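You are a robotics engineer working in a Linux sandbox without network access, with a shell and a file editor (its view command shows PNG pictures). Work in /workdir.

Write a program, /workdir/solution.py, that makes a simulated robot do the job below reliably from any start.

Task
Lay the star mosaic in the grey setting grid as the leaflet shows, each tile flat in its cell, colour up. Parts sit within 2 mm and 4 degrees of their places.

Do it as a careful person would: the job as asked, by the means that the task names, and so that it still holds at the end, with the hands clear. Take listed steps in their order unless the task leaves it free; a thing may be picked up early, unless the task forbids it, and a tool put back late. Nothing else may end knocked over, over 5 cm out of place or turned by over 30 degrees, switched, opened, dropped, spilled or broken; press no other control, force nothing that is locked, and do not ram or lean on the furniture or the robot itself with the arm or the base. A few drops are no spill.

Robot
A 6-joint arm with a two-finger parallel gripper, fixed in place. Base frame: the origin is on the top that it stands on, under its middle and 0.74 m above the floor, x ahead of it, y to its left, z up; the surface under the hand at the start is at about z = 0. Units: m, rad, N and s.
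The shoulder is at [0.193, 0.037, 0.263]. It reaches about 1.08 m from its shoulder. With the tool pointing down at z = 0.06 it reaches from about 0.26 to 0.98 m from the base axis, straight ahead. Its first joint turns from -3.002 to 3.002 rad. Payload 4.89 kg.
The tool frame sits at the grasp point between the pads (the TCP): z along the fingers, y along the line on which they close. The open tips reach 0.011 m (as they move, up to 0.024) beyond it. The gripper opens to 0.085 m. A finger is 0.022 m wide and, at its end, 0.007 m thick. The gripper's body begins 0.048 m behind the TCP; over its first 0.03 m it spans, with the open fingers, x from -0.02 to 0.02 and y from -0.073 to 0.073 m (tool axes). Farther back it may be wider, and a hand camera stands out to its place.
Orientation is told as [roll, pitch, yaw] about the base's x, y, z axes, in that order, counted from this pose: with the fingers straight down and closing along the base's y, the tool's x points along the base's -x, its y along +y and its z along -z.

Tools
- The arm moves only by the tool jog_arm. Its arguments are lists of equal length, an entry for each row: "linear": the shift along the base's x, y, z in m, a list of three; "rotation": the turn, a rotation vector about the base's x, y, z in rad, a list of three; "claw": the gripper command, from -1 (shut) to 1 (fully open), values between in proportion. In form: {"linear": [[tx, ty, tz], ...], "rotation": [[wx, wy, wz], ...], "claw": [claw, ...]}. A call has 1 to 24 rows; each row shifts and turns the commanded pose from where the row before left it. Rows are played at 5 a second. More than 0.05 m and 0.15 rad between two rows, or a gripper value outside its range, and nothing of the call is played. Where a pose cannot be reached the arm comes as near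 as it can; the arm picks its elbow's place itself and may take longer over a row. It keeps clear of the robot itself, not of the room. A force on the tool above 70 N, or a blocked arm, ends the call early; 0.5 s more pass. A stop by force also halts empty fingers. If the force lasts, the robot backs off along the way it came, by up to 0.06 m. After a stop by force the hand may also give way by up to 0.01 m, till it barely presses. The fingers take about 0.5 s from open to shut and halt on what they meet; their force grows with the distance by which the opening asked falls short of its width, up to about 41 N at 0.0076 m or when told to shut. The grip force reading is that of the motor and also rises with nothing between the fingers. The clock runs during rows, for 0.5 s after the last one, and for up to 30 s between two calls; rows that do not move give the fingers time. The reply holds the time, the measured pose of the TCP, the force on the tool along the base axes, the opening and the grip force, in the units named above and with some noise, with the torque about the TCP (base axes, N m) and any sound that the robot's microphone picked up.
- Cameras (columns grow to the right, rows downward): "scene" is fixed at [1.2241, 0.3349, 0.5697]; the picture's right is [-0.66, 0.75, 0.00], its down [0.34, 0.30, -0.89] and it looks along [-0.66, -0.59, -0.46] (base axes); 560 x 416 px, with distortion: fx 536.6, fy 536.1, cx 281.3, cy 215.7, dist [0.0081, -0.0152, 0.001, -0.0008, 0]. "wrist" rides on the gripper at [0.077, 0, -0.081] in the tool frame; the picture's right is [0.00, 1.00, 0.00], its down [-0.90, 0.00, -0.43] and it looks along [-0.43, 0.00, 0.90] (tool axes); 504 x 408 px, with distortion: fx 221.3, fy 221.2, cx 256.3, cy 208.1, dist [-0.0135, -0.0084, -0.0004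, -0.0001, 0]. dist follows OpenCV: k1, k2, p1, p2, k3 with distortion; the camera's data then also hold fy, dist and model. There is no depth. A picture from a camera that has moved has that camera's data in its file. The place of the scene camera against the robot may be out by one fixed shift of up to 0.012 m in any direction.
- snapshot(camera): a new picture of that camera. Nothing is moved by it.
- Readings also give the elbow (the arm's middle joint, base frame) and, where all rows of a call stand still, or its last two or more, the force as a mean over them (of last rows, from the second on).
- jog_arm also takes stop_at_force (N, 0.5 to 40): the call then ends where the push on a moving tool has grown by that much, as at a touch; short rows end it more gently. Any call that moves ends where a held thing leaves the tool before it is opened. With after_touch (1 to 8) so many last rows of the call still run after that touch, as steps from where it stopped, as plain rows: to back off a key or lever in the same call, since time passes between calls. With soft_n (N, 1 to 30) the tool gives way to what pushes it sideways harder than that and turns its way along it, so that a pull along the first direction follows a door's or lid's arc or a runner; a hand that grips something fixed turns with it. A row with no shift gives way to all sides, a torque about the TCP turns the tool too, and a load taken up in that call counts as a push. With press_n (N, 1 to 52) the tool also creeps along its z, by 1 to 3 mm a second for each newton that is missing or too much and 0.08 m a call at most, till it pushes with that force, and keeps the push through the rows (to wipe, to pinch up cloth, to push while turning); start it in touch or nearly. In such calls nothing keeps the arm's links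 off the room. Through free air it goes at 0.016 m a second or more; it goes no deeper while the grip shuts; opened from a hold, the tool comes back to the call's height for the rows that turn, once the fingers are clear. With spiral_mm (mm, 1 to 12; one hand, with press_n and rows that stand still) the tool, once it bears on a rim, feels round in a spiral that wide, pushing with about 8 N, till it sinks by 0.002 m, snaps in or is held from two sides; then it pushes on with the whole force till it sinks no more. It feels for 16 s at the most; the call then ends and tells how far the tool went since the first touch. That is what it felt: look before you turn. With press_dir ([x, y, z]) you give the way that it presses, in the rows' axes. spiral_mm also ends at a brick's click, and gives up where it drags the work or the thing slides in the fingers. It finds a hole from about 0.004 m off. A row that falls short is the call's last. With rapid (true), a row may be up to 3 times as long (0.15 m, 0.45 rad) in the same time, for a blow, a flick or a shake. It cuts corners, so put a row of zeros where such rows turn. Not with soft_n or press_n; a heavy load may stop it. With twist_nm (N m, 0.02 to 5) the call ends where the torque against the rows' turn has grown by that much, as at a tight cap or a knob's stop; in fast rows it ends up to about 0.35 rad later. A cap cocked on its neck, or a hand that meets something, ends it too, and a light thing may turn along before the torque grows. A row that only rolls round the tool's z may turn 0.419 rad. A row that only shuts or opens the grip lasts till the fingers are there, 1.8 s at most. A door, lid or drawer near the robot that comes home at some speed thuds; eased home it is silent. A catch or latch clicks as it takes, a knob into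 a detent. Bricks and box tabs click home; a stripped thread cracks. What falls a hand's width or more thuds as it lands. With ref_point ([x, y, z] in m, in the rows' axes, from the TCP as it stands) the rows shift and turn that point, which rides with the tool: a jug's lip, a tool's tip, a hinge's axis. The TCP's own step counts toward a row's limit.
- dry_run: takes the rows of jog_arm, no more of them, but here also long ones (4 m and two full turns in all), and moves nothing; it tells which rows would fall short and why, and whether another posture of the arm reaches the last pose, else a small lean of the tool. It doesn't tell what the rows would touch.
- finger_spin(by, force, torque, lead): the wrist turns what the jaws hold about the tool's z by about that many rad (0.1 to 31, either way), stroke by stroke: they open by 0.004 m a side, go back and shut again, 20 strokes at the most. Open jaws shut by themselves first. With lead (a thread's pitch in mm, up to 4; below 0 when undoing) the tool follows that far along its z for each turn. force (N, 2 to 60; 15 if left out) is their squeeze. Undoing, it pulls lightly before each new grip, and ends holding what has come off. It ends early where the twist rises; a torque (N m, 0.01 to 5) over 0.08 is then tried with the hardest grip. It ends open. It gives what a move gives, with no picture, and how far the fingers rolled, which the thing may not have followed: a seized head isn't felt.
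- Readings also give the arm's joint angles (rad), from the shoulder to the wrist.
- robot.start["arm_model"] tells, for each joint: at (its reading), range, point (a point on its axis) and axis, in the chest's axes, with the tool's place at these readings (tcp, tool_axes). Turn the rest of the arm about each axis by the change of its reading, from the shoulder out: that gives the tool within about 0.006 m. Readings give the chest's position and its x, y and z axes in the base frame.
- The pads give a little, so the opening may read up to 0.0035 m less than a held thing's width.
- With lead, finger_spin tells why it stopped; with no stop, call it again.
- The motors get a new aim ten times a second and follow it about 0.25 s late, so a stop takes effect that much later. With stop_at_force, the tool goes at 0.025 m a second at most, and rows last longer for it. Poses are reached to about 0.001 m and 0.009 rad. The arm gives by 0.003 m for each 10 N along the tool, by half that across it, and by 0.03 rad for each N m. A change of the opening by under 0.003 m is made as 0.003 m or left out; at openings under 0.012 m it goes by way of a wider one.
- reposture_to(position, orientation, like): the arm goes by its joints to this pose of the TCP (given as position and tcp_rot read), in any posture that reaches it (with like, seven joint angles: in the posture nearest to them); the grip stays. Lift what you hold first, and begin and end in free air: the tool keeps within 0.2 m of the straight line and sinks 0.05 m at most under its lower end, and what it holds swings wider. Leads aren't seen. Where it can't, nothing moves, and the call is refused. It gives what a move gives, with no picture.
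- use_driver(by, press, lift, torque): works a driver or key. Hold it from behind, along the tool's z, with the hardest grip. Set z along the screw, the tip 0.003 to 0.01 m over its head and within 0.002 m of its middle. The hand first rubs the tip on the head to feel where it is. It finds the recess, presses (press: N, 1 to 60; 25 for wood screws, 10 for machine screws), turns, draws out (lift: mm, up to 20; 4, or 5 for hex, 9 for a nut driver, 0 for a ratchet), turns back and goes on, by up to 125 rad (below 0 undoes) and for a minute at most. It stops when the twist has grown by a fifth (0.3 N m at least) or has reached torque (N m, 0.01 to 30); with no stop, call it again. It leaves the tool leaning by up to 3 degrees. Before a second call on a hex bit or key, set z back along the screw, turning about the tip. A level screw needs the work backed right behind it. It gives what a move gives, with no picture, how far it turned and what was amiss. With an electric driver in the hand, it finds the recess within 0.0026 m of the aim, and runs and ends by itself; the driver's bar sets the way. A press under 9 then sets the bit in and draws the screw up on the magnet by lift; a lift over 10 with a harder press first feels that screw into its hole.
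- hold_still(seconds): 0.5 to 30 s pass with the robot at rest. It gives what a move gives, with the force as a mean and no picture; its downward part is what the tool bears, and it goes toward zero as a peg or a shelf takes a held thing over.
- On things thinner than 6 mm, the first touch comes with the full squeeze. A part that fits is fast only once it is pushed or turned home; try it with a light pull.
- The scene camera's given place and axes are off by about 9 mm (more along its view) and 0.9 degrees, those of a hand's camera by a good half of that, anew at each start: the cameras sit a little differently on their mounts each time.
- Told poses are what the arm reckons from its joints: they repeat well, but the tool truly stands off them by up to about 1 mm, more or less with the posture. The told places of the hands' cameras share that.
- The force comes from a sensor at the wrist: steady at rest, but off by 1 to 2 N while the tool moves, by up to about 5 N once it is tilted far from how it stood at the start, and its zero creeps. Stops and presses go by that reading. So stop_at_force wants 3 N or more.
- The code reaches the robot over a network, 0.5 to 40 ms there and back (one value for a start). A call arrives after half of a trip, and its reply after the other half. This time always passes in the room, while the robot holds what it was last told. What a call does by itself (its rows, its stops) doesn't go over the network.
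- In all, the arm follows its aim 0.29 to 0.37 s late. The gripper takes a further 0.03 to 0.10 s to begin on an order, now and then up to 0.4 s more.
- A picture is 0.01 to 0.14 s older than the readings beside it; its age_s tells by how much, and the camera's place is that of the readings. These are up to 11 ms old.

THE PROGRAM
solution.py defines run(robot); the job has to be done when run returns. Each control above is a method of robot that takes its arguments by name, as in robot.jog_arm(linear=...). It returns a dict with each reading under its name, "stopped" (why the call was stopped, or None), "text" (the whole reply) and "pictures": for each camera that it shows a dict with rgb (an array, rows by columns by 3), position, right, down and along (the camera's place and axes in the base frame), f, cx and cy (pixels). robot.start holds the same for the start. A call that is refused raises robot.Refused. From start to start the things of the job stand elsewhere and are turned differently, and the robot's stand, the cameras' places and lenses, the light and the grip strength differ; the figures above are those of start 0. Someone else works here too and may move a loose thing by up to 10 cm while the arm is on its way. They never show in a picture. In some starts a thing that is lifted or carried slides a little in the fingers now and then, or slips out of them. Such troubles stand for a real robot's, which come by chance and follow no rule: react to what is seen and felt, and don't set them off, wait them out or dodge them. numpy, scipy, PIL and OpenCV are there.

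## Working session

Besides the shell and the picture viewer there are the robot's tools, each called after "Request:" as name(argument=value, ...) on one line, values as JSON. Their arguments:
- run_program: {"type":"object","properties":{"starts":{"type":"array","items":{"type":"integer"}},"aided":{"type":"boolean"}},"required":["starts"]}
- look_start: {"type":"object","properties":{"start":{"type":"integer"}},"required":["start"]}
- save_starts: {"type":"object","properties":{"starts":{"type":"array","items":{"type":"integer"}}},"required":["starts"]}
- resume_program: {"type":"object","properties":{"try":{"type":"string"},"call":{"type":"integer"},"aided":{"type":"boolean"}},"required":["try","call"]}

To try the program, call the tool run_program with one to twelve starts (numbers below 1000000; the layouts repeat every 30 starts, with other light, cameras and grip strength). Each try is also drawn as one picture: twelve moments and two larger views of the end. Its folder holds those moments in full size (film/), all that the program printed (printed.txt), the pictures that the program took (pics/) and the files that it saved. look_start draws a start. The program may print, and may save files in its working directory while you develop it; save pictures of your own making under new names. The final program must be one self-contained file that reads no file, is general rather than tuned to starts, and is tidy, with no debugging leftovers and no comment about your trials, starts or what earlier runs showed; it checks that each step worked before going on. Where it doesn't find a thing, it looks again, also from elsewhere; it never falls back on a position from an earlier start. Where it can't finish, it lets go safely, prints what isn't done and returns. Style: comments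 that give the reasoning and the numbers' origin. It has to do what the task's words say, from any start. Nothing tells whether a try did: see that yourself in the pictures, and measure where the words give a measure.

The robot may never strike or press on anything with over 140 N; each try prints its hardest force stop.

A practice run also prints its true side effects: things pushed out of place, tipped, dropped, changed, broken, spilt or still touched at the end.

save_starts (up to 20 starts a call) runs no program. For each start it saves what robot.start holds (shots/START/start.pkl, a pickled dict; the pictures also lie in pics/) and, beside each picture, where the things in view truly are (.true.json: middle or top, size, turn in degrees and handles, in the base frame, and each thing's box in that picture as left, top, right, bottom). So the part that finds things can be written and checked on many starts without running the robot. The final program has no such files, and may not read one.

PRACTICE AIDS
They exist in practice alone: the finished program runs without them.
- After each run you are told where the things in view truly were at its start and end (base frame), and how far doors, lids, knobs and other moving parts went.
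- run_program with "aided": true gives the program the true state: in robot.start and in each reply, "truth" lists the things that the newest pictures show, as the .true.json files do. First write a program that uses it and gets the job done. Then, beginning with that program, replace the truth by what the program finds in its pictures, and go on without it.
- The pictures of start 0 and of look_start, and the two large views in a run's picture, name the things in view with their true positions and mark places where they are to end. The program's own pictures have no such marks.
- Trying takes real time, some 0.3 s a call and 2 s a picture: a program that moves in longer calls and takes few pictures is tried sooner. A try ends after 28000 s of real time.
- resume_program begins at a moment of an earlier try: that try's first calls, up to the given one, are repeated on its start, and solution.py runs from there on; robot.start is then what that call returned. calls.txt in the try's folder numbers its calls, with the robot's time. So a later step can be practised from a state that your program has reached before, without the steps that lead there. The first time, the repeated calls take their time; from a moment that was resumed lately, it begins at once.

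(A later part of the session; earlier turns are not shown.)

```bash
cd /workdir; ls parts; cat parts/00*.py; cat parts/45_tiles.py; cat nb.py
```

```text
10_geometry.py
20_kinematics.py
30_view.py
40_grid.py
45_tiles.py
50_arm.py
60_grasps.py
70_scene.py
80_job.py


# ---------------------------------------------------------------- finding tiles
def contrasts(views, maps, turns, places, inner, outer):
    """For many poses of a flat shape: by how much the maps (0 to 1) are higher at its points
    `inner` than at its points `outer`. What is not seen counts as one half."""
    points = np.vstack([inner, outer]) @ turns.transpose(0, 2, 1) + places[:, None]
    total = 0
    for view, values in zip(views, maps):
        pixels = np.float32(view.project(points))
        seen = cv2.remap(values, pixels[..., 0], pixels[..., 1], cv2.INTER_LINEAR,
                         borderValue=0.5)
        facing = ((view.camera.p - places) * turns[:, :, 2]).sum(1) > 0
        total = total + facing * (seen[:, :len(inner)].mean(1) - seen[:, len(inner):].mean(1))
    return total / len(views)


def climb(score, guesses, spread, rounds=9):
    """Random search: scatter ever more closely round the best guesses so far."""
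    random = np.random.default_rng(0)
    scores = score(guesses)
    for turn_number in range(rounds):
        kept = np.argsort(-scores)[:max(3, 24 - 3 * turn_number)]
        fresh = guesses[random.choice(kept, 240)]
        fresh = fresh + random.normal(size=fresh.shape) * spread * 0.75 ** turn_number
        guesses, scores = np.vstack([guesses[kept], fresh]), np.r_[scores[kept], score(fresh)]
    return guesses[scores.argmax()], scores.max()


def tile_spots(view, image, least, hidden, centre, half):
    """Places within `half` of `centre` where the image stands out and exceeds `least`, the
    clearest first, each with the level of its surroundings and its own."""
    step = 0.0025
    flat, valid, world = view.from_above(image, hidden, centre, half, step, 0.022)
    flat = cv2.GaussianBlur(flat, (0, 0), 1.2)
    # An opening with a 60 mm disc wipes out every tile and leaves boards, table and leaflet.
    disc = cv2.getStructuringElement(cv2.MORPH_ELLIPSE, (25, 25))
    ground = cv2.dilate(cv2.erode(np.where(valid, flat, flat.max()), disc), disc)
    raised = valid & (flat - ground > 0.3) & (flat > least)
    raised &= flat - ground > 0.5 * cv2.dilate(raised * (flat - ground), np.ones((7, 7)))
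    depth = cv2.GaussianBlur(cv2.distanceTransform(np.uint8(raised), cv2.DIST_L2, 5), (0, 0), 1)
    rows, columns = np.nonzero((depth >= cv2.dilate(depth, np.ones((9, 9)))) & (depth > 1.6))
    spots = []
    for at in sorted(zip(rows, columns), key=lambda at: ground[at] - flat[at]):
        if all(np.linalg.norm(world[at] - spot[0]) > 0.018 for spot in spots):
            spots.append((world[at], ground[at], flat[at]))
    return spots


def guess_tile(view, hidden, kind, spot, tilts, highest):
    """The pose, within a few millimetres, that best covers the coloured patch at `spot`,
    and its score from 0 to 1. It starts from `tilts` (rad), resting no higher than `highest`."""
    point, low, high = spot
    level = np.clip((view.likeness(kind) - low) / (high - low) * 2.5 - 0.9, 0, 1)
    level = np.float32(np.where(hidden > 0, 0.5, level))
    inner = np.vstack([kind.rim - 0.002 * kind.outward, 0.5 * kind.rim[::2]])
    outer = kind.rim + 0.003 * kind.outward

    def poses(x):
        """From yaw, tilt about two axes, shift in the face and height of the lowest corner."""
        turns = (Rotation.from_rotvec(x[:, :1] * UP)
                 * Rotation.from_rotvec(at_height(x[:, 1:3], 0))).as_matrix()
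        places = point + (turns @ at_height(x[:, 3:5], 0)[..., None])[..., 0]
        z = np.clip(x[:, 5], 0, highest) - (turns[:, 2] @ kind.solid.T).min(1)
        return turns, places + (z - places[:, 2])[:, None] * view.rise(point)

    random, count = np.random.default_rng(0), 600 * len(tilts)
    tilt = random.choice(tilts, count)
    heading = random.uniform(0, 2 * np.pi, count)
    guesses = np.column_stack([
        random.uniform(0, 2 * np.pi, count), tilt * np.cos(heading), tilt * np.sin(heading),
        random.uniform(-1, 1, (count, 2)) * [kind.radius - 0.015, 0.005],
        random.uniform(-0.005, highest + 0.005, count)])
    lean = 0.15 if max(tilts) else 0.0
    spread = np.array([0.006 / kind.radius, lean, lean * 0.035 / kind.radius,
                       kind.radius / 8, 0.003, 0.005])
    best, score = climb(lambda x: contrasts([view], [level], *poses(x), inner, outer),
                        guesses, spread)
    turns, places = poses(best[None])
    return Pose(turns[0], places[0]), score


def tile_matches(view, kind, pose, hidden, reach):
    """Seek the outline of the coloured glaze within `reach` px of where the pose puts it.
    Returns (model points, pixels found, normals), their errors in px and the number sought."""
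    outward = kind.outward @ pose.R.T
    # On a side that faces the camera the glaze runs down by 2.7 mm before the grey begins.
    # White tiles have no hue to tell the two apart; their edge shows 1 mm under the face.
    near = ((view.camera.p - pose(kind.rim)) * outward).sum(1) > 0
    points = kind.rim - np.outer(near * (0.001 if kind.tint is None else 0.0027), UP)
    pixels = view.project(pose(points))
    normals = view.across(pose(points), outward, np.cross(outward, pose.R[:, 2]))
    sought = view.shows(pixels, hidden) & view.shows(pixels + 1.5 * normals, hidden)
    points, pixels, normals, near = (a[sought] for a in (points, pixels, normals, near))
    if len(points) == 0:
        return (points, pixels, normals), np.zeros(0), 0
    steps = profile_steps(reach)
    rgb = view.profiles(view.rgb, pixels, normals, steps)
    inside = view.profiles(view.rgb, pixels, normals, np.array([-reach - 1.5]))[:, 0]
    if kind.tint is None:
        change = rgb[:, :-4] - rgb[:, 4:]
        slopes = np.linalg.norm(change, axis=2) / (inside.sum(1)[:, None] + 25) * 5
        # The face is even, so its edge is the first clear change on the way out.
        clear = slopes > np.maximum(0.1, 0.3 * slopes.max(1, keepdims=True))
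        index = (clear[:, :-1] & (slopes[:, :-1] > slopes[:, 1:])).argmax(1)
    else:
        # Against the background, colours mix in proportion. Toward the tile's own side the
        # shading changes as well, which dividing by the brightness takes out.
        light = np.where(near[:, None], rgb.sum(2), inside.sum(1)[:, None]) + 25
        tinted = rgb @ kind.tint / light
        slopes = tinted[:, :-4] - tinted[:, 4:]
        index = slopes.argmax(1)
    place, height, is_peak = peak_places(slopes, steps, index)
    found = is_peak & (height > 0.08)
    matches = points[found], (pixels + place[:, None] * normals)[found], normals[found]
    return matches, np.where(near, 0.6, 0.3)[found], len(points)


def refine_tile(views, hiddens, kind, pose, spread, reaches=(4, 2.5, 1.5)):
    """Fit the tile's outline in all views, held to `pose` within the six rows of `spread`
    (turns and shifts). Returns the pose and how well the outline then fits, from 0 to 1."""
    prior, step = pose, np.zeros(7)

    def strays(x):
        # Blur swells a bright outline by 0 to 0.3 px, which is fitted along with the pose.
        trial = prior.nudged(x[:6] @ spread)
        return np.concatenate([misfits(view, matches, trial) + 0.15 * (1 + x[6])
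                               for view, (matches, _, _) in zip(views, found)])

    def residuals(x):
        # Stray points count less and less. Neighbouring points share their errors,
        # so four of them weigh as one against the prior.
        off = strays(x) / np.maximum(errors, reach / 4)
        return np.r_[np.sign(off) * np.sqrt(np.log1p(off ** 2)) / 2, x]

    for reach in reaches:
        found = [tile_matches(view, kind, pose, hidden, reach)
                 for view, hidden in zip(views, hiddens)]
        errors = np.concatenate([own for _, own, _ in found])
        step = least_squares(residuals, step, max_nfev=15).x
        pose = prior.nudged(step[:6] @ spread)
    fitting = (1 / (1 + (strays(step) / (2 * errors)) ** 2)).sum()
    return pose, fitting / max(12, sum(sought for *_, sought in found))


# Spreads for refine_tile: a tile that lies flat at an unsure height, and one that may lean.
LYING = np.diag([1e-3, 1e-3, 0.1, 0.004, 0.004, 0.008])
LEANING = np.diag([0.3, 0.3, 0.15, 0.006, 0.006, 0.008])


def settle_tile(views, hiddens, kind, pose):
    """Refine a guess in the last view, then in all that show the face. The tile counts as
    flat if that fits about as well. Returns the pose, its fit and the number of those views."""
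    pose, fit = refine_tile(views[-1:], hiddens[-1:], kind, pose, LEANING)
    facing = [(view, hidden) for view, hidden in zip(views, hiddens) if view.faces(pose)]
    if not facing:
        return pose, 0.0, 0
    pose, fit = refine_tile(*zip(*facing), kind, pose, LEANING)
    if pose.tilt < np.radians(7):
        flat, flat_fit = refine_tile(*zip(*facing), kind, levelled(pose), LYING)
        if flat_fit > fit - 0.05:
            pose, fit = levelled(flat), max(fit, flat_fit)
    return pose, fit, len(facing)


def body_contrasts(view, level, kind, turns, places):
    """For many poses of a tile: by how much the map `level` is higher just inside its whole
    outline than just outside, taken 1.5 px and 4 px to either side."""
    count = len(kind.corners)
    sides = np.cross(np.roll(kind.corners, -1, 0) - kind.corners, UP)
    eye = np.einsum("nij,ni->nj", turns, view.camera.p - places)
    side_on = eye @ sides.T > (sides * kind.corners).sum(1)
    # An edge is on the outline where one of its two faces is seen and the other is not.
    bounding = np.hstack([side_on != (eye[:, 2:] > 0), side_on != (eye[:, 2:] < -TILE_THICK),
                          side_on != np.roll(side_on, 1, 1)])
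    ring = np.arange(count)
    corners = np.float32(view.project(kind.solid @ turns.transpose(0, 2, 1) + places[:, None]))
    starts = corners[:, np.r_[ring, ring + count, ring]]
    spans = corners[:, np.r_[np.roll(ring, -1), np.roll(ring, -1) + count, ring + count]] - starts
    normals = unit(spans[..., ::-1] * np.float32([1, -1]))
    normals *= np.sign(((starts - corners.mean(1, keepdims=True)) * normals).sum(2))[..., None]
    total = 0
    for share, offset in itertools.product((0.15, 0.5, 0.85), (-4, -1.5, 1.5, 4)):
        pixels = starts + share * spans + offset * normals
        total = total - np.sign(offset) / 6 * cv2.remap(
            level, pixels[..., 0], pixels[..., 1], cv2.INTER_LINEAR, borderValue=0.5)
    weights = bounding * np.linalg.norm(spans, axis=2)
    return (total * weights).sum(1) / (weights.sum(1) + 1e-9)


def glaze_lead(views, kind, pose):
    """By how much the tile's sides look more like glaze next to its face than next to its back."""
    leads = []
    for view in views:
        sight = unit(view.camera.p - pose(kind.rim))
        rim = kind.rim[(sight * (kind.outward @ pose.R.T)).sum(1) > 0.4]
        if len(rim):
            depths = np.array([0.0012, 0.002, TILE_THICK - 0.002, TILE_THICK - 0.0012])
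            pixels = np.float32(view.project(pose(rim[:, None] - np.outer(depths, UP))))
            seen = cv2.remap(view.likeness(kind), pixels[..., 0], pixels[..., 1], cv2.INTER_LINEAR)
            leads += list(seen[:, :2].max(1) - seen[:, 2:].max(1))
    return np.median(leads) if leads else 0.0


def guess_body(views, hiddens, kind, point, highest):
    """The pose that best fits the whole outline of a tile near `point` in these views, and
    its score from 0 to 1. That serves where its face is not seen or does not stand out."""
    levels = [np.float32(np.where(hidden > 0, 0.5, view.bodies(kind)))
              for view, hidden in zip(views, hiddens)]
    middle = kind.solid.mean(0)

    def poses(x):
        """From the turn, the shift of its middle and the height of its lowest corner."""
        turns = Rotation.from_rotvec(x[:, :3]).as_matrix()
        z = np.clip(x[:, 5], 0, highest) - (turns[:, 2] @ (kind.solid - middle).T).min(1)
        places = point + at_height(x[:, 3:5], 0) + np.outer(z - point[2], views[-1].rise(point))
        return turns, places - turns @ middle

    def score(x):
        return np.mean([body_contrasts(view, level, kind, *poses(x))
                        for view, level in zip(views, levels)], 0)

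    random, best = np.random.default_rng(0), []
    for _ in range(4):
        guesses = np.column_stack([Rotation.random(1500, random).as_rotvec(),
                                   random.uniform(-0.6, 0.6, (1500, 2)) * kind.radius,
                                   random.uniform(-0.005, highest + 0.005, 1500)])
        best.append(climb(score, guesses, np.array([0.25] * 3 + [0.004] * 3), 11))
    x, score = max(best, key=lambda result: result[1])
    turns, places = poses(x[None])
    pose = Pose(turns[0], places[0])
    # Turned over, the tile has the same outline; the glaze on its sides tells the two apart.
    return max(pose, pose @ kind.turned_over, key=lambda own: glaze_lead(views, kind, own)), score


def measure_body(views, hiddens, kind, point, highest):
    """The pose of a tile by its whole outline, or None. Other grey things pass for a tile
    less easily the more views there are, and have no band of glaze."""
    pose, score = guess_body(views, hiddens, kind, point, highest)
    dbg("   body %.2f tilt %.0f glaze %.2f" % (score, np.degrees(angle_of(pose.R[2, 2])), glaze_lead(views, kind, pose)))  #DEV
    if score < 0.86 - 0.05 * len(views) or kind.tint is not None and glaze_lead(views, kind, pose) < 0.1:
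        return None
    return levelled(pose) if pose.R[2, 2] > np.cos(np.radians(7)) else pose


def measure_face(views, hiddens, kind, spot, highest, least_fit):
    """The pose of the tile whose face is at `spot` in the last view, or None, and the number
    of the views that show this face."""
    best, best_fit = (None, 0), least_fit
    for tilts in ((0.0,), (0.25, 0.5, 0.75)):
        pose, score = guess_tile(views[-1], hiddens[-1], kind, spot, tilts, highest)
        dbg("   score %.2f" % score) if score < 0.78 else 0  #DEV
        if score < 0.78:
            continue
        pose, fit, count = settle_tile(views, hiddens, kind, pose)
        dbg("   try", tilts[0], "%.2f %.2f" % (score, fit), count, "tilt %.0f" % np.degrees(pose.tilt), "low %.1f" % (1000 * pose(kind.solid)[:, 2].min()))  #DEV
        if fit > best_fit and -0.006 < pose(kind.solid)[:, 2].min() < highest + 0.008:
            # A steeper pose has to do clearly better than a flatter one.
            best, best_fit = (pose, count), fit + 0.03
        if best_fit > 0.88:
            break
    return best


# ---------------------------------------------------------------- the leaflet and the boards
# The leaflet is an A3 sheet that leans back by 30 degrees. Its frame lies in the middle of
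# its foot, with y up the sheet and z out of its face. The boards were measured in pictures.
LEAFLET = np.array([(-0.21, 0, 0), (0.21, 0, 0), (0.21, 0.297, 0), (-0.21, 0.297, 0)])
LEAFLET_LEAN = turn([np.pi / 3, 0, 0])
BOARD = at_height([(-0.137, -0.152), (0.137, -0.152), (0.137, 0.152), (-0.137, 0.152)], BOARD_THICK)


def paper(view):
    """From 0 to 1. Closing fills in the print; the paper is the brightest broad thing."""
    light = cv2.morphologyEx(view.rgb.min(2), cv2.MORPH_CLOSE, np.ones((7, 7)))
    return np.clip((light - 110) / 60, 0, 1)


def wood(view):
    """From 0 to 1. Green exceeds blue by 7 % of the brightness in wood, by 4 % in the table."""
    return np.clip(((view.rgb[..., 1] - view.rgb[..., 2]) / (view.rgb.sum(2) + 25) - 0.043) / 0.02, 0, 1)


def fit_sheet(views, material, corners, lean, guesses, margin, screens=()):
    """The pose, to about `margin`, of a flat thing of this material and outline, and its score
    from 0 to 1. Each guess is its x, y and yaw."""
    maps = [np.float32(np.where(grown(view.hand, 5) | view.outline(screens), 0.5, material(view)))
            for view in views]
    rim, outward = rim_of(corners, 0.02, 0.02)
    inner = np.vstack([rim - margin * outward, rim - 3 * margin * outward])
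    outer = np.vstack([rim + margin * outward, rim + 1.5 * margin * outward])

    def poses(x):
        return Rotation.from_rotvec(x[:, 2:] * UP).as_matrix() @ lean, at_height(x[:, :2], 0)

    best, score = climb(lambda x: contrasts(views, maps, *poses(x), inner, outer),
                        np.array(guesses), np.array([0.02, 0.02, 0.08]), 14)
    turns, places = poses(best[None])
    return Pose(turns[0], places[0]), score
import lib
from lib import *
GLAZE_DEEP=0.0027
class Surface:
    """Sample points on a tile's faces, as mixtures of its corners."""
    def __init__(self,kind):
        n=len(kind.corners); one=np.eye(2*n); rows=[]
        sides=np.cross(np.roll(kind.corners,-1,0)-kind.corners,UP)
        flat=ConvexHull(kind.corners[:,:2]).volume
        self.normals=np.vstack([UP,-UP,unit(sides)])
        self.offsets=(kind.solid@self.normals.T).max(0)
        for k,share in itertools.product(range(n),(0.2,0.5,0.8)):
            top,low=((1-share)*one[k+s]+share*one[(k+1)%n+s] for s in (0,n))
            for inset in (0.2,0.55):
                rows.append(((1-inset)*top+inset*one[:n].mean(0),0,1,flat/(6*n)))
                rows.append(((1-inset)*low+inset*one[n:].mean(0),1,0,flat/(6*n)))
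            for depth in (0.08,0.33,0.6,0.87):
                rows.append(((1-depth)*top+depth*low,2+k,depth<0.1,np.linalg.norm(sides[k])*TILE_THICK/12))
        self.mix,self.face,self.glazed,self.area=(np.array(c) for c in zip(*rows))
        self.mix=np.float32(self.mix)
        group=2*self.face+self.glazed; same=group[:,None]==group
        self.even=np.float32(same/same.sum(0))
        self.band=np.flatnonzero((self.face>1)&(self.glazed>0))
        ring=np.arange(n)
        self.starts=np.r_[ring,ring+n,ring]; self.ends=np.r_[np.roll(ring,-1),np.roll(ring,-1)+n,ring+n]
        self.left=np.r_[ring+2,ring+2,ring+2]; self.right=np.r_[0*ring,0*ring+1,np.roll(ring,1)+2]
        self.rests=np.array([Rotation.align_vectors([-UP],[m])[0].as_matrix() for m in self.normals])
SURF={k:Surface(k) for k in KINDS}
def body_map(view,kind,hidden,scene):
    rgb=view.rgb; light=rgb.sum(2)+25
    level=np.clip((0.04-(rgb[...,0]-rgb[...,1])/light)/0.025,0,1)
    soft=cv2.GaussianBlur(rgb,(0,0),0.8)
    warm=np.maximum(np.clip(((soft[...,0]-soft[...,2])/light-0.006)/0.012,0,1),soft.max(2)>240)
    span=(-PLATE_HALF,PLATE_HALF)
    level=np.where(view.outline([scene.grid(box(span,span,(-WOOD_BELOW,RIB_HIGH)))],1),level*warm,level)
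    glaze=np.zeros_like(level)
    for other in KINDS:
        if other.tint is not None:
            like=view.likeness(other)
            level[like>other.least+0.15]=1 if other is kind else 0.3
            if other is kind:
                glaze=np.clip((like-kind.least)/0.5+0.45,0,1); level=np.maximum(level,np.clip((like-other.least)/.15+1,0,1)*(other.least<.3))
    unknown=(hidden|view.outline(scene.laid_solids(KINDS[2]),1))>0
    return np.float32(np.dstack([np.where(unknown,0.5,level),glaze,np.log(light),~unknown]))
P=dict(a=0.6,b=0.6,c=0.1,e=0.7,u=0.4,h=0.4)
def body_scores(view,maps,kind,turns,places,parts=False):
    s=SURF[kind]
    def sample(image,pixels): return cv2.remap(image,np.ascontiguousarray(pixels),None,cv2.INTER_LINEAR,borderValue=(0.5,0,0,0))
    eye=np.einsum("nij,ni->nj",turns,view.camera.p-places)
    facing=eye@s.normals.T-s.offsets
    corners=np.float32(view.project(kind.solid@turns.transpose(0,2,1)+places[:,None]))
    starts=corners[:,s.starts]; spans=corners[:,s.ends]-starts
    normals=unit(spans[...,::-1]*np.float32([1,-1]))
    normals*=np.sign(((starts-corners.mean(1,keepdims=True))*normals).sum(2))[...,None]
    points=starts[:,:,None]+np.float32([.15,.5,.85])[:,None]*spans[:,:,None]
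    seen=sample(maps,(points[:,:,:,None]+np.float32([-3.5,-1.3,1.3,3.5])[:,None]*normals[:,:,None,None]).reshape(len(turns),-1,2)).reshape(*points.shape[:3],4,4)
    step=(seen[...,0,:]+seen[...,1,:]-seen[...,2,:]-seen[...,3,:])/2
    edge=np.maximum(np.maximum(step[...,0],step[...,1]*(s.right==0)[:,None]),P['e']*np.minimum(np.abs(seen[...,1,2]-seen[...,2,2])/0.3,1)*seen[...,1,0])
    lengths=((facing[:,s.left]>0)!=(facing[:,s.right]>0))*np.linalg.norm(spans,axis=2)
    known=seen[...,1,3]*seen[...,2,3]
    outline=((P['u']+(edge-P['u'])*known).mean(2)*lengths).sum(1)/(lengths.sum(1)+1e-9)
    body,glaze,light,known=np.moveaxis(sample(maps,s.mix@corners),2,0)
    w=np.maximum(facing,0)[:,s.face]*s.area; w/=w.sum(1,keepdims=True)+1e-12; w=w*known
    uneven=(w*np.minimum(np.abs(light-light@s.even),0.3)).sum(1)
    if kind.tint is None:
        colour=-P['c']*4*(w[:,s.band]*np.clip((light[:,s.band]-light[:,s.band+1])/0.2,-1,1)).sum(1)
    else: colour=P['a']*(w*np.abs(glaze-s.glazed)).sum(1)
    hollow=(w*(1-body)).sum(1)
    if parts: return outline[0],colour[0],uneven[0],hollow[0]
    return outline-colour-P['b']*uneven-P['h']*hollow
def guess_body(views,maps,kind,point,highest):
    s=SURF[kind]; middle=kind.solid.mean(0); rise=views[-1].rise(point)
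    def poses(x):
        turns=(Rotation.from_rotvec(at_height(x[:,2:4],0))*Rotation.from_rotvec(x[:,1:2]*UP)).as_matrix()@s.rests[np.int32(x[:,0])]
        z=np.clip(x[:,7],0,highest)-(turns[:,2]@(kind.solid-middle).T).min(1)
        places=point+at_height(x[:,4:6],0)+np.outer(z-point[2],rise)+turns[:,:,0]*x[:,6:7]
        return turns,places-turns@middle
    def score(x):
        tp=poses(x); return np.mean([body_scores(v,m,kind,*tp) for v,m in zip(views,maps)],0)
    random=np.random.default_rng(0); best=[]; long=kind.radius-0.02
    for lean,rest in itertools.product((0,0.4),range(len(s.rests))):
        if kind.radius>0.05 and abs(s.normals[rest,0])>.9: continue
        N=int(25000*kind.radius)
        g=np.column_stack([np.full(N,rest),random.uniform(0,2*np.pi,N),random.normal(size=(N,2))*lean*min(1,.04/kind.radius),random.uniform(-.012,.012,(N,2)),random.uniform(-long,long,N),random.uniform(-.005,highest+.005,N)])
        x,sc=climb(score,g,np.array([0,0.008/kind.radius,lean/2,lean/2,.004,.004,long/5,.004]),10)
        best.append((sc-0.03*(lean>0),x))
    sc,x=max(best,key=lambda b:b[0]); t,p=poses(x[None])
    return Pose(t[0],p[0]),sc,bestcat: 'parts/00*.py': No such file or directory
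```

```bash
cd /workdir; cat parts/50_arm.py parts/60_grasps.py
```

```text
# ---------------------------------------------------------------- moving
class Trouble(Exception):
    """A step did not work out; the hand is safe and the step may be tried anew."""


class Stuck(Exception):
    """The job cannot be carried on."""


# Whatever travels stays this high: the laid tiles reach 41 mm, a stray one on them 57 mm.
TRAVEL_Z = 0.062
# The hand behind the fingers (body, camera and the box opposite it), as seen in pictures.
# The points are 2 cm apart, so that no edge of the leaflet gets far between them.
HAND_BULK = np.vstack([
    box(np.linspace(-0.04, 0.04, 5), np.linspace(-0.05, 0.05, 6), np.linspace(-0.16, -0.08, 5)),
    box(np.linspace(-0.068, 0.1, 9), (-0.016, 0.016), (-0.062, -0.08, -0.1))])
JOINT_RADIUS = 0.06
# Parts of the robot's stand, as measured in pictures, and places from which to see under it.
SLAB = box((-0.2, 0.16), (-0.21, 0.14), (0.07, 0.10))
POLE = box((-0.16, -0.07), (-0.19, -0.1), (0.1, 1.5))
UNDER_SLAB = at_height([(0.02, -0.18), (0.13, -0.15), (0.13, 0.08), (0.05, 0.12)], 0.02)
ROW_GRAIN = np.array([1e-4] * 3 + [np.radians(0.01)] * 3)   # the robot rounds each row to this


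def fence(corners, margin):
    """The planes that bound a convex solid, moved outward by `margin`."""
    return ConvexHull(corners).equations - [0, 0, 0, margin]


def clearance(points, fences):
    """No more than the points' least distance from these solids; negative inside one."""
    return min((points @ planes[:, :3].T + planes[:, 3]).max(1).min() for planes in fences)


def robot_solids(shoulder):
    """The robot's pedestal, the slab on it, its column and the pole behind that."""
    ring = np.array([turn_z(k * np.pi / 6)[:, 0] for k in range(12)])
    column = at_height(shoulder, 0.1) + 0.075 * ring
    return [np.vstack([0.11 * ring, 0.11 * ring + 0.07 * UP]),
            SLAB, np.vstack([column, column + 0.24 * UP]), POLE]


class Arm:
    """The robot with its newest readings. Rows add up on the commanded pose, so that is
    kept track of as `aim`. `load` holds the corners of a carried tile, in the tool frame.
    On its way, all of the hand and its load stay above `level`."""

    def __init__(self, robot):
        self.robot = robot
        self.kinematics = Kinematics(robot.start)
        self.fences = [fence(solid, 0.005) for solid in robot_solids(self.kinematics.shoulder)]
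        self.mount, self.gains = np.zeros(6), np.ones(3)
        self.load, self.level = np.zeros((0, 3)), TRAVEL_Z
        self.asked = MAX_OPENING
        self.note(robot.start)
        self.aim, self.landings = self.pose, 1

    def note(self, reading):
        self.reading = reading
        self.pose = tool_pose(reading)
        self.opening = reading["gripper_width"]
        self.force = np.array(reading["wrist_force"])
        self.joints = np.array(reading["joint angles"])[self.kinematics.used]
        self.posture = OUTWARD if self.joints[4] > 0 else INWARD

    def bearing(self, point):
        return np.arctan2(*(point - self.kinematics.shoulder)[1::-1])

    def look(self):
        picture = self.robot.snapshot(camera="wrist")["pictures"]["wrist"]
        return View(picture, self.reading, self.mount, self.gains)

    def rows(self, poses, step, swing=0.13):
        """Shifts and turns, no larger than `step` and `swing`, that lead through `poses`."""
        rows = []
        for before, after in zip(poses, poses[1:]):
            change = np.r_[after.p - before.p, turn_of(after.R @ before.R.T)]
            count = int(max(np.linalg.norm(change[:3]) / step,
                            np.linalg.norm(change[3:]) / swing)) + 1
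            rows += [change / count] * count
        return np.array(rows)

    def arguments(self, rows):
        return dict(linear=rows[:, :3].tolist(), rotation=rows[:, 3:].tolist(),
                    claw=[2 * self.asked / MAX_OPENING - 1] * len(rows))

    def play(self, rows, opening=None, **options):
        """Returns whether the arm was stopped, or fell short."""
        if opening is not None:
            self.asked = float(np.clip(opening, 0, MAX_OPENING))
        rows = np.diff(np.rint(np.cumsum(rows, 0) / ROW_GRAIN), axis=0, prepend=0) * ROW_GRAIN
        # A last row at rest lets the arm, which follows 0.35 s late, settle for the readings.
        rows = np.vstack([rows, np.zeros(6)])
        for first in range(0, len(rows), 24):
            self.note(self.robot.jog_arm(**self.arguments(rows[first:first + 24]), **options))
            if self.reading["stopped"]:
                break
        for row in rows:
            self.aim = Pose(turn(row[3:]) @ self.aim.R, self.aim.p + row[:3])
        off = self.aim.inverse() @ self.pose
        stopped = bool(self.reading["stopped"]) or np.linalg.norm(off.p) > 0.005
        # After a stop only the readings tell the commanded pose. The joints' dead band puts
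        # each landing up to 0.5 mm beside it, so the landings since then are averaged.
        self.landings = 1 if stopped or "press_n" in options else min(self.landings + 1, 8)
        self.aim = self.aim.nudged(np.r_[turn_of(off.R), off.p] / self.landings)
        return stopped

    def move(self, poses, opening=None, step=0.045):
        """Go through `poses` in straight lines."""
        if self.play(self.rows([self.aim] + poses, step), opening):
            raise Trouble(f"the arm did not get through: {self.reading['stopped']}")

    def feel(self, target, opening=None, slow=0.012):
        """Go to `target`, the last `slow` of the way in 2 mm rows, which stop gently.
        Returns whether it touched something, with 4 N, twice the sensor's error in motion."""
        way = target.p - self.aim.p
        near = target.shifted(-unit(way) * min(slow, np.linalg.norm(way)))
        rows = np.vstack([self.rows([self.aim, near], 0.02), self.rows([near, target], 0.002)])
        return self.play(rows, opening, stop_at_force=4)

    def rise(self, first=0.0):
        """Go up to the level of travel: by `first` straight up, then back along the tool's
        axis, and straight up again where the arm cannot go farther back."""
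        start, outline = self.aim.shifted(first * UP), self.outline(self.opening)
        height = max(0, self.level - start(outline)[:, 2].min())
        for share in (1, 0.6, 0.3, 0):
            corner = start.shifted(share * height * start.R[:, 2] / start.R[2, 2])
            path = [start, corner, corner.shifted((1 - share) * height * UP)]
            if start.tilt < 0.05 or (
                    all(self.clear_joints(pose, self.posture, outline) is not None for pose in path[1:])
                    and self.in_reach(path, ())):
                break
        self.move(path, step=0.02)

    def grip(self, opening):
        self.move([self.aim], opening)

    def outline(self, opening):
        parts = hand_boxes(opening)
        between = [(link[:-4] + link[4:]) / 2 for link in parts[2:]]
        return np.vstack(parts + between + [HAND_BULK, self.load])

    def clear_joints(self, pose, posture, outline, margin=0.0):
        """The joint angles for this pose if the arm can stand there, else None."""
        solution = self.kinematics.solve(pose, posture)
        if solution is None or not self.kinematics.allows(solution[0]):
            return None
        joints, (elbow, *wrist) = solution
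        links = np.vstack([np.linspace(elbow, wrist[0], 5), wrist])
        if (clearance(pose(outline), self.fences) > margin
                and clearance(links, self.fences) > JOINT_RADIUS
                and links[:, 2].min() > TRAVEL_Z + JOINT_RADIUS):
            return joints
        return None

    def in_reach(self, path, then):
        """The robot's own word on this path, which also covers its links meeting each other."""
        picked = [path[k] for k in np.unique(np.linspace(0, len(path) - 1, 12).astype(int))]
        rows = self.rows([self.aim, *picked, *then], 1.0, 2.0)
        return "fall short" not in self.robot.dry_run(**self.arguments(rows))["text"]

    def paths(self, target, outline):
        """Clear paths to `target` in the present posture, the lowest first. They follow the
        joints' straight line, so the wrist unwinds within its range, but at a set height."""
        ends = [self.kinematics.solve(pose, self.posture) for pose in (self.aim, target)]
        first, last = (self.joints if end is None else end[0] for end in ends)
        count = int(max(np.abs(last - first).max() / 0.11,
                        np.linalg.norm(target.p - self.aim.p) / 0.035)) + 1
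        shares = np.arange(1, count + 1) / count
        poses = [self.kinematics.pose_at(first + share * (last - first)) for share in shares]
        # The path keeps 12 mm more room than it must, if it can. Where the arm has been
        # stopped outside its own bounds, it has two steps to get back into them.
        room = min(clearance(pose(outline), self.fences) for pose in (self.aim, target)) - 0.002
        checked = 1 if self.clear_joints(self.aim, self.posture, outline, room) is not None else 3
        for margin, floor in itertools.product((0.012, 0), (self.level, 0.12, 0.2, 0.31)):
            path = []
            for share, pose in zip(np.r_[0, shares], [self.aim] + poses):
                z = max(self.aim.p[2] + share * (target.p[2] - self.aim.p[2]),
                        floor - (outline @ pose.R[2]).min())
                path.append(Pose(pose.R, at_height(pose.p, z)))
            if all(self.clear_joints(pose, self.posture, outline, min(margin, room)) is not None
                   for pose in path[checked:]):
                # The arm cuts corners, so it rests a row where the path turns up or down.
                rise = [path[0]] * 2 if path[0].p[2] > self.aim.p[2] + 0.004 else []
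                sink = [path[-1], target] if path[-1].p[2] > target.p[2] + 0.004 else []
                yield rise + path[1:] + sink

    def travel(self, target, posture, opening=None, then=()):
        """Go to `target` by a clear path, provided that the poses `then` can follow it.
        Returns whether there was such a path."""
        outline = self.outline(self.opening if opening is None else opening)
        if any(self.clear_joints(pose, posture, outline) is None for pose in (target, *then)):
            return False
        if posture != self.posture and not self.change_posture(posture):
            return False
        for path in itertools.islice(self.paths(target, outline), 2):
            if self.in_reach(path, then):
                self.move(path, opening)
                return True
        return False

    def change_posture(self, posture):
        """Fold the wrist over at the nearest place where its swing is clear of everything."""
        outline = self.outline(self.opening)
        places = [(bearing, radius) for bearing in np.arange(-1.4, 1.41, 0.2)
                  for radius in (0.36, 0.44)]
        for bearing, radius in sorted(places, key=lambda place: abs(place[0] - self.joints[0])):
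            point = at_height(self.kinematics.shoulder, 0.2) + radius * turn_z(bearing)[:, 0]
            poses = [Pose(turn_z(bearing - side * np.pi / 2) @ TOOL_DOWN, point)
                     for side in (self.posture, posture)]
            first, last = (self.clear_joints(pose, side, outline)
                           for pose, side in zip(poses, (self.posture, posture)))
            if first is None or last is None:
                continue
            swing = [self.kinematics.pose_at(joints) for joints in np.linspace(first, last, 13)]
            if min(clearance(pose(outline), self.fences) for pose in swing) < 0.03:
                continue
            if not self.travel(poses[0], self.posture):
                continue
            try:
                self.note(self.robot.reposture_to(
                    position=point.tolist(), like=self.kinematics.as_read(last),
                    orientation=Rotation.from_matrix(poses[1].R @ TOOL_DOWN).as_euler("xyz").tolist()))
            except self.robot.Refused:
                continue
            self.aim, self.landings = self.pose, 1
            return self.posture == posture
        return False


# ---------------------------------------------------------------- grasps
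# The pads first hold 2.5 mm behind the finger tips, so 4 mm is the least for a pinch. A
# deeper one lets a tile slide a little without being lost, but with the tips resting on its
# neighbours it is then let go as far over its seat.
PINCH, LEAST_PINCH = 0.010, 0.004
PROBE_OPENING = 0.008       # the two tips side by side fit on the narrowest tile


class Tile:
    """A loose tile as last seen; `trust`, from 0 to 1, tells how clearly."""

    def __init__(self, kind, pose, trust):
        self.kind, self.pose, self.trust = kind, pose, trust
        self.failures = 0

    def covers(self, point):
        """Whether the point lies over the tile's face or within 5 mm of it."""
        local = self.pose.inverse()(point)
        beside = ((local - self.kind.rim) * self.kind.outward).sum(1).max()
        return beside < 0.005 and abs(local[2]) < 0.025

    @property
    def flat(self):
        return self.pose.R[2, 2] > np.cos(0.01)

    @property
    def solid(self):
        return self.pose(self.kind.solid)

    def tops(self):
        """Points of its upper surface: over its middle, then 0.6 of the way to its corners and
        to the middles of its sides."""
        middle, planes = self.solid.mean(0), fence(self.solid, 0)
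        corners = self.kind.corners - TILE_THICK / 2 * UP
        outer = self.pose(np.vstack([corners, (corners + np.roll(corners, 1, 0)) / 2]))
        points, planes = np.vstack([middle, middle + 0.6 * (outer - middle)]), planes[planes[:, 2] > 0.1]
        return points - np.outer(((points @ planes[:, :3].T + planes[:, 3]) / planes[:, 2]).max(1), UP)


class Grasp:
    """The tool's pose on a tile, given in the tile's frame. `held` is the tile's pose in the
    tool's frame once the pads have pulled it flush. Only a grasp at no cost is upright and
    can set the tile. It reaches `depth` past the tile's edge, and still holds if the tool
    stops short by `give`."""

    def __init__(self, tool, flush, width, depth=PINCH, cost=0.0):
        self.tool, self.held, self.width = tool, flush.inverse(), width
        self.cost, self.give, self.upright = cost, depth - LEAST_PINCH, bool(cost == 0)
        # 5.5 mm of play a side, and more where the pads come askew.
        askew = abs(tool.R[:, 2] @ flush.R[:, 1])
        self.opening = min(width + 0.011 + 0.02 * askew, MAX_OPENING)


def tool_at(axes, tips, width):
    """The tool's pose that has its finger tips' middle at the point `tips`."""
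    return Pose(axes, tips - axes[:, 2] * tip_reach(width))


def upright_grasps(kind):
    tools = [tool_at(grip.frame.R @ TOOL_DOWN, grip.frame.p - PINCH * UP, grip.width)
             for grip in kind.grips]
    return [Grasp(tool, tool, grip.width) for tool, grip in zip(tools, kind.grips)]


def tip_points(width, opening):
    """Points on the two finger tips, open and closed, in the tool frame."""
    return np.vstack([box((-PAD_HALF, 0, PAD_HALF),
                          np.outer((1, -1), (gap / 2, gap / 2 + PAD_THICK)).ravel(),
                          (tip_reach(gap),)) for gap in (width, opening)])


LEAN_STEP = np.radians(8)
RESTING_TURNS = np.array([TOOL_DOWN @ turn(steps * LEAN_STEP * axis)
                          for axis in np.eye(3)[:2] for steps in range(-7, 8)])


def resting_turn(kind, held, width):
    """The tool's best axes for laying down a tile that it holds so, and their merit: 2 if
    the tile is then flat, over 1.72 if it falls flat (each kind does from 48 degrees or
    less), and else up to 1 as it comes to stand on a long side, to be taken again from there."""
    ups = RESTING_TURNS[:, 2]
    foot = (ups @ held(kind.solid).T).min(1)
    pads, rest = np.vstack(hand_boxes(width)[:2]), np.vstack(hand_boxes(width)[2:] + [HAND_BULK])
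    clear = ((ups @ pads.T).min(1) > foot - 0.004) & ((ups @ rest.T).min(1) > foot + 0.011)
    ups = ups @ held.R
    sides = np.cross(np.roll(kind.corners, -1, 0) - kind.corners, UP)
    sides = unit(sides[np.linalg.norm(sides, axis=1) > 0.03])
    merits = np.where(ups[:, 2] > 0.72, 1 + ups[:, 2], -(ups @ sides.T).min(1)) - 2 * ~clear
    return RESTING_TURNS[merits.argmax()], merits.max()


def deep_grasp(tile, grip, flush, roll, cost):
    """The grasp with the pads turned by `roll` from the axes `flush`, as deep as the ground
    allows, up to 9 mm; or None if that is too little."""
    axes = flush @ turn([roll, 0, 0])
    world = tile.pose.R @ axes
    if world[2, 2] > -0.55:
        return None
    weights = np.exp(-grip.patch @ flush[:, 2] / 0.004)
    anchor = weights @ grip.patch / weights.sum()
    tips = anchor + grip.width / 2 * abs(np.sin(roll)) * axes[:, 2]
    points = tip_points(grip.width, grip.width + 0.011)

    def depth_to(level):
        lowest = (tile.pose @ tool_at(axes, tips, grip.width))(points)[:, 2].min()
        return (level - lowest) / world[2, 2]

    # A tile on the table may lie against a board, which then stops a finger. The lower
    # corner of a leaning pad gets deepest, so the hold is moved to 5.5 mm from that.
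    ground = tile.solid[:, 2].min()
    board = max(ground, BOARD_THICK)
    if depth_to(board) < 0.007 and abs(world[2, 0]) > 0.2:
        tips = tips + 0.0055 * np.sign(world[2, 0]) * axes[:, 0]
    depth = min(0.009, depth_to(ground + 0.002))
    if depth < 0.0045:
        return None
    cost += angle_of(-world[2, 2]) + 4 * abs(roll) + 150 * np.clip(0.007 - depth_to(board), 0, 0.01)
    tool = tool_at(axes, tips + depth * axes[:, 2], grip.width)
    return Grasp(tool, Pose(flush @ axes.T, anchor) @ tool.shifted(-anchor), grip.width, depth,
                 cost)


def fetching_grasps(tile):
    """Deep grasps with a leaning tool, for a tile that does not lie flat and face up, or
    lies where the upright tool cannot go."""
    kind, grasps = tile.kind, []
    for grip, steps in itertools.product(kind.grips + kind.spare, range(-22, 23)):
        flush = grip.frame.R @ turn([0, steps * LEAN_STEP, 0]) @ TOOL_DOWN
        if tile.pose.R[2] @ flush[:, 2] > -0.2:
            continue
        held = tool_at(flush, grip.patch.mean(0), grip.width).inverse()
        merit = resting_turn(kind, held, grip.width)[1]
        if merit > (1 if tile.pose.R[2, 2] > -0.3 else 0.75):
            cost = 1 + 2 * (2 - merit) + 0.5 * angle_of(-flush[2, 2]) + (grip in kind.spare)
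            grasps += filter(None, (deep_grasp(tile, grip, flush, roll, cost)
                                    for roll in (0, -0.15, 0.15, -0.3, 0.3, -0.5, 0.5)))
    return grasps
```

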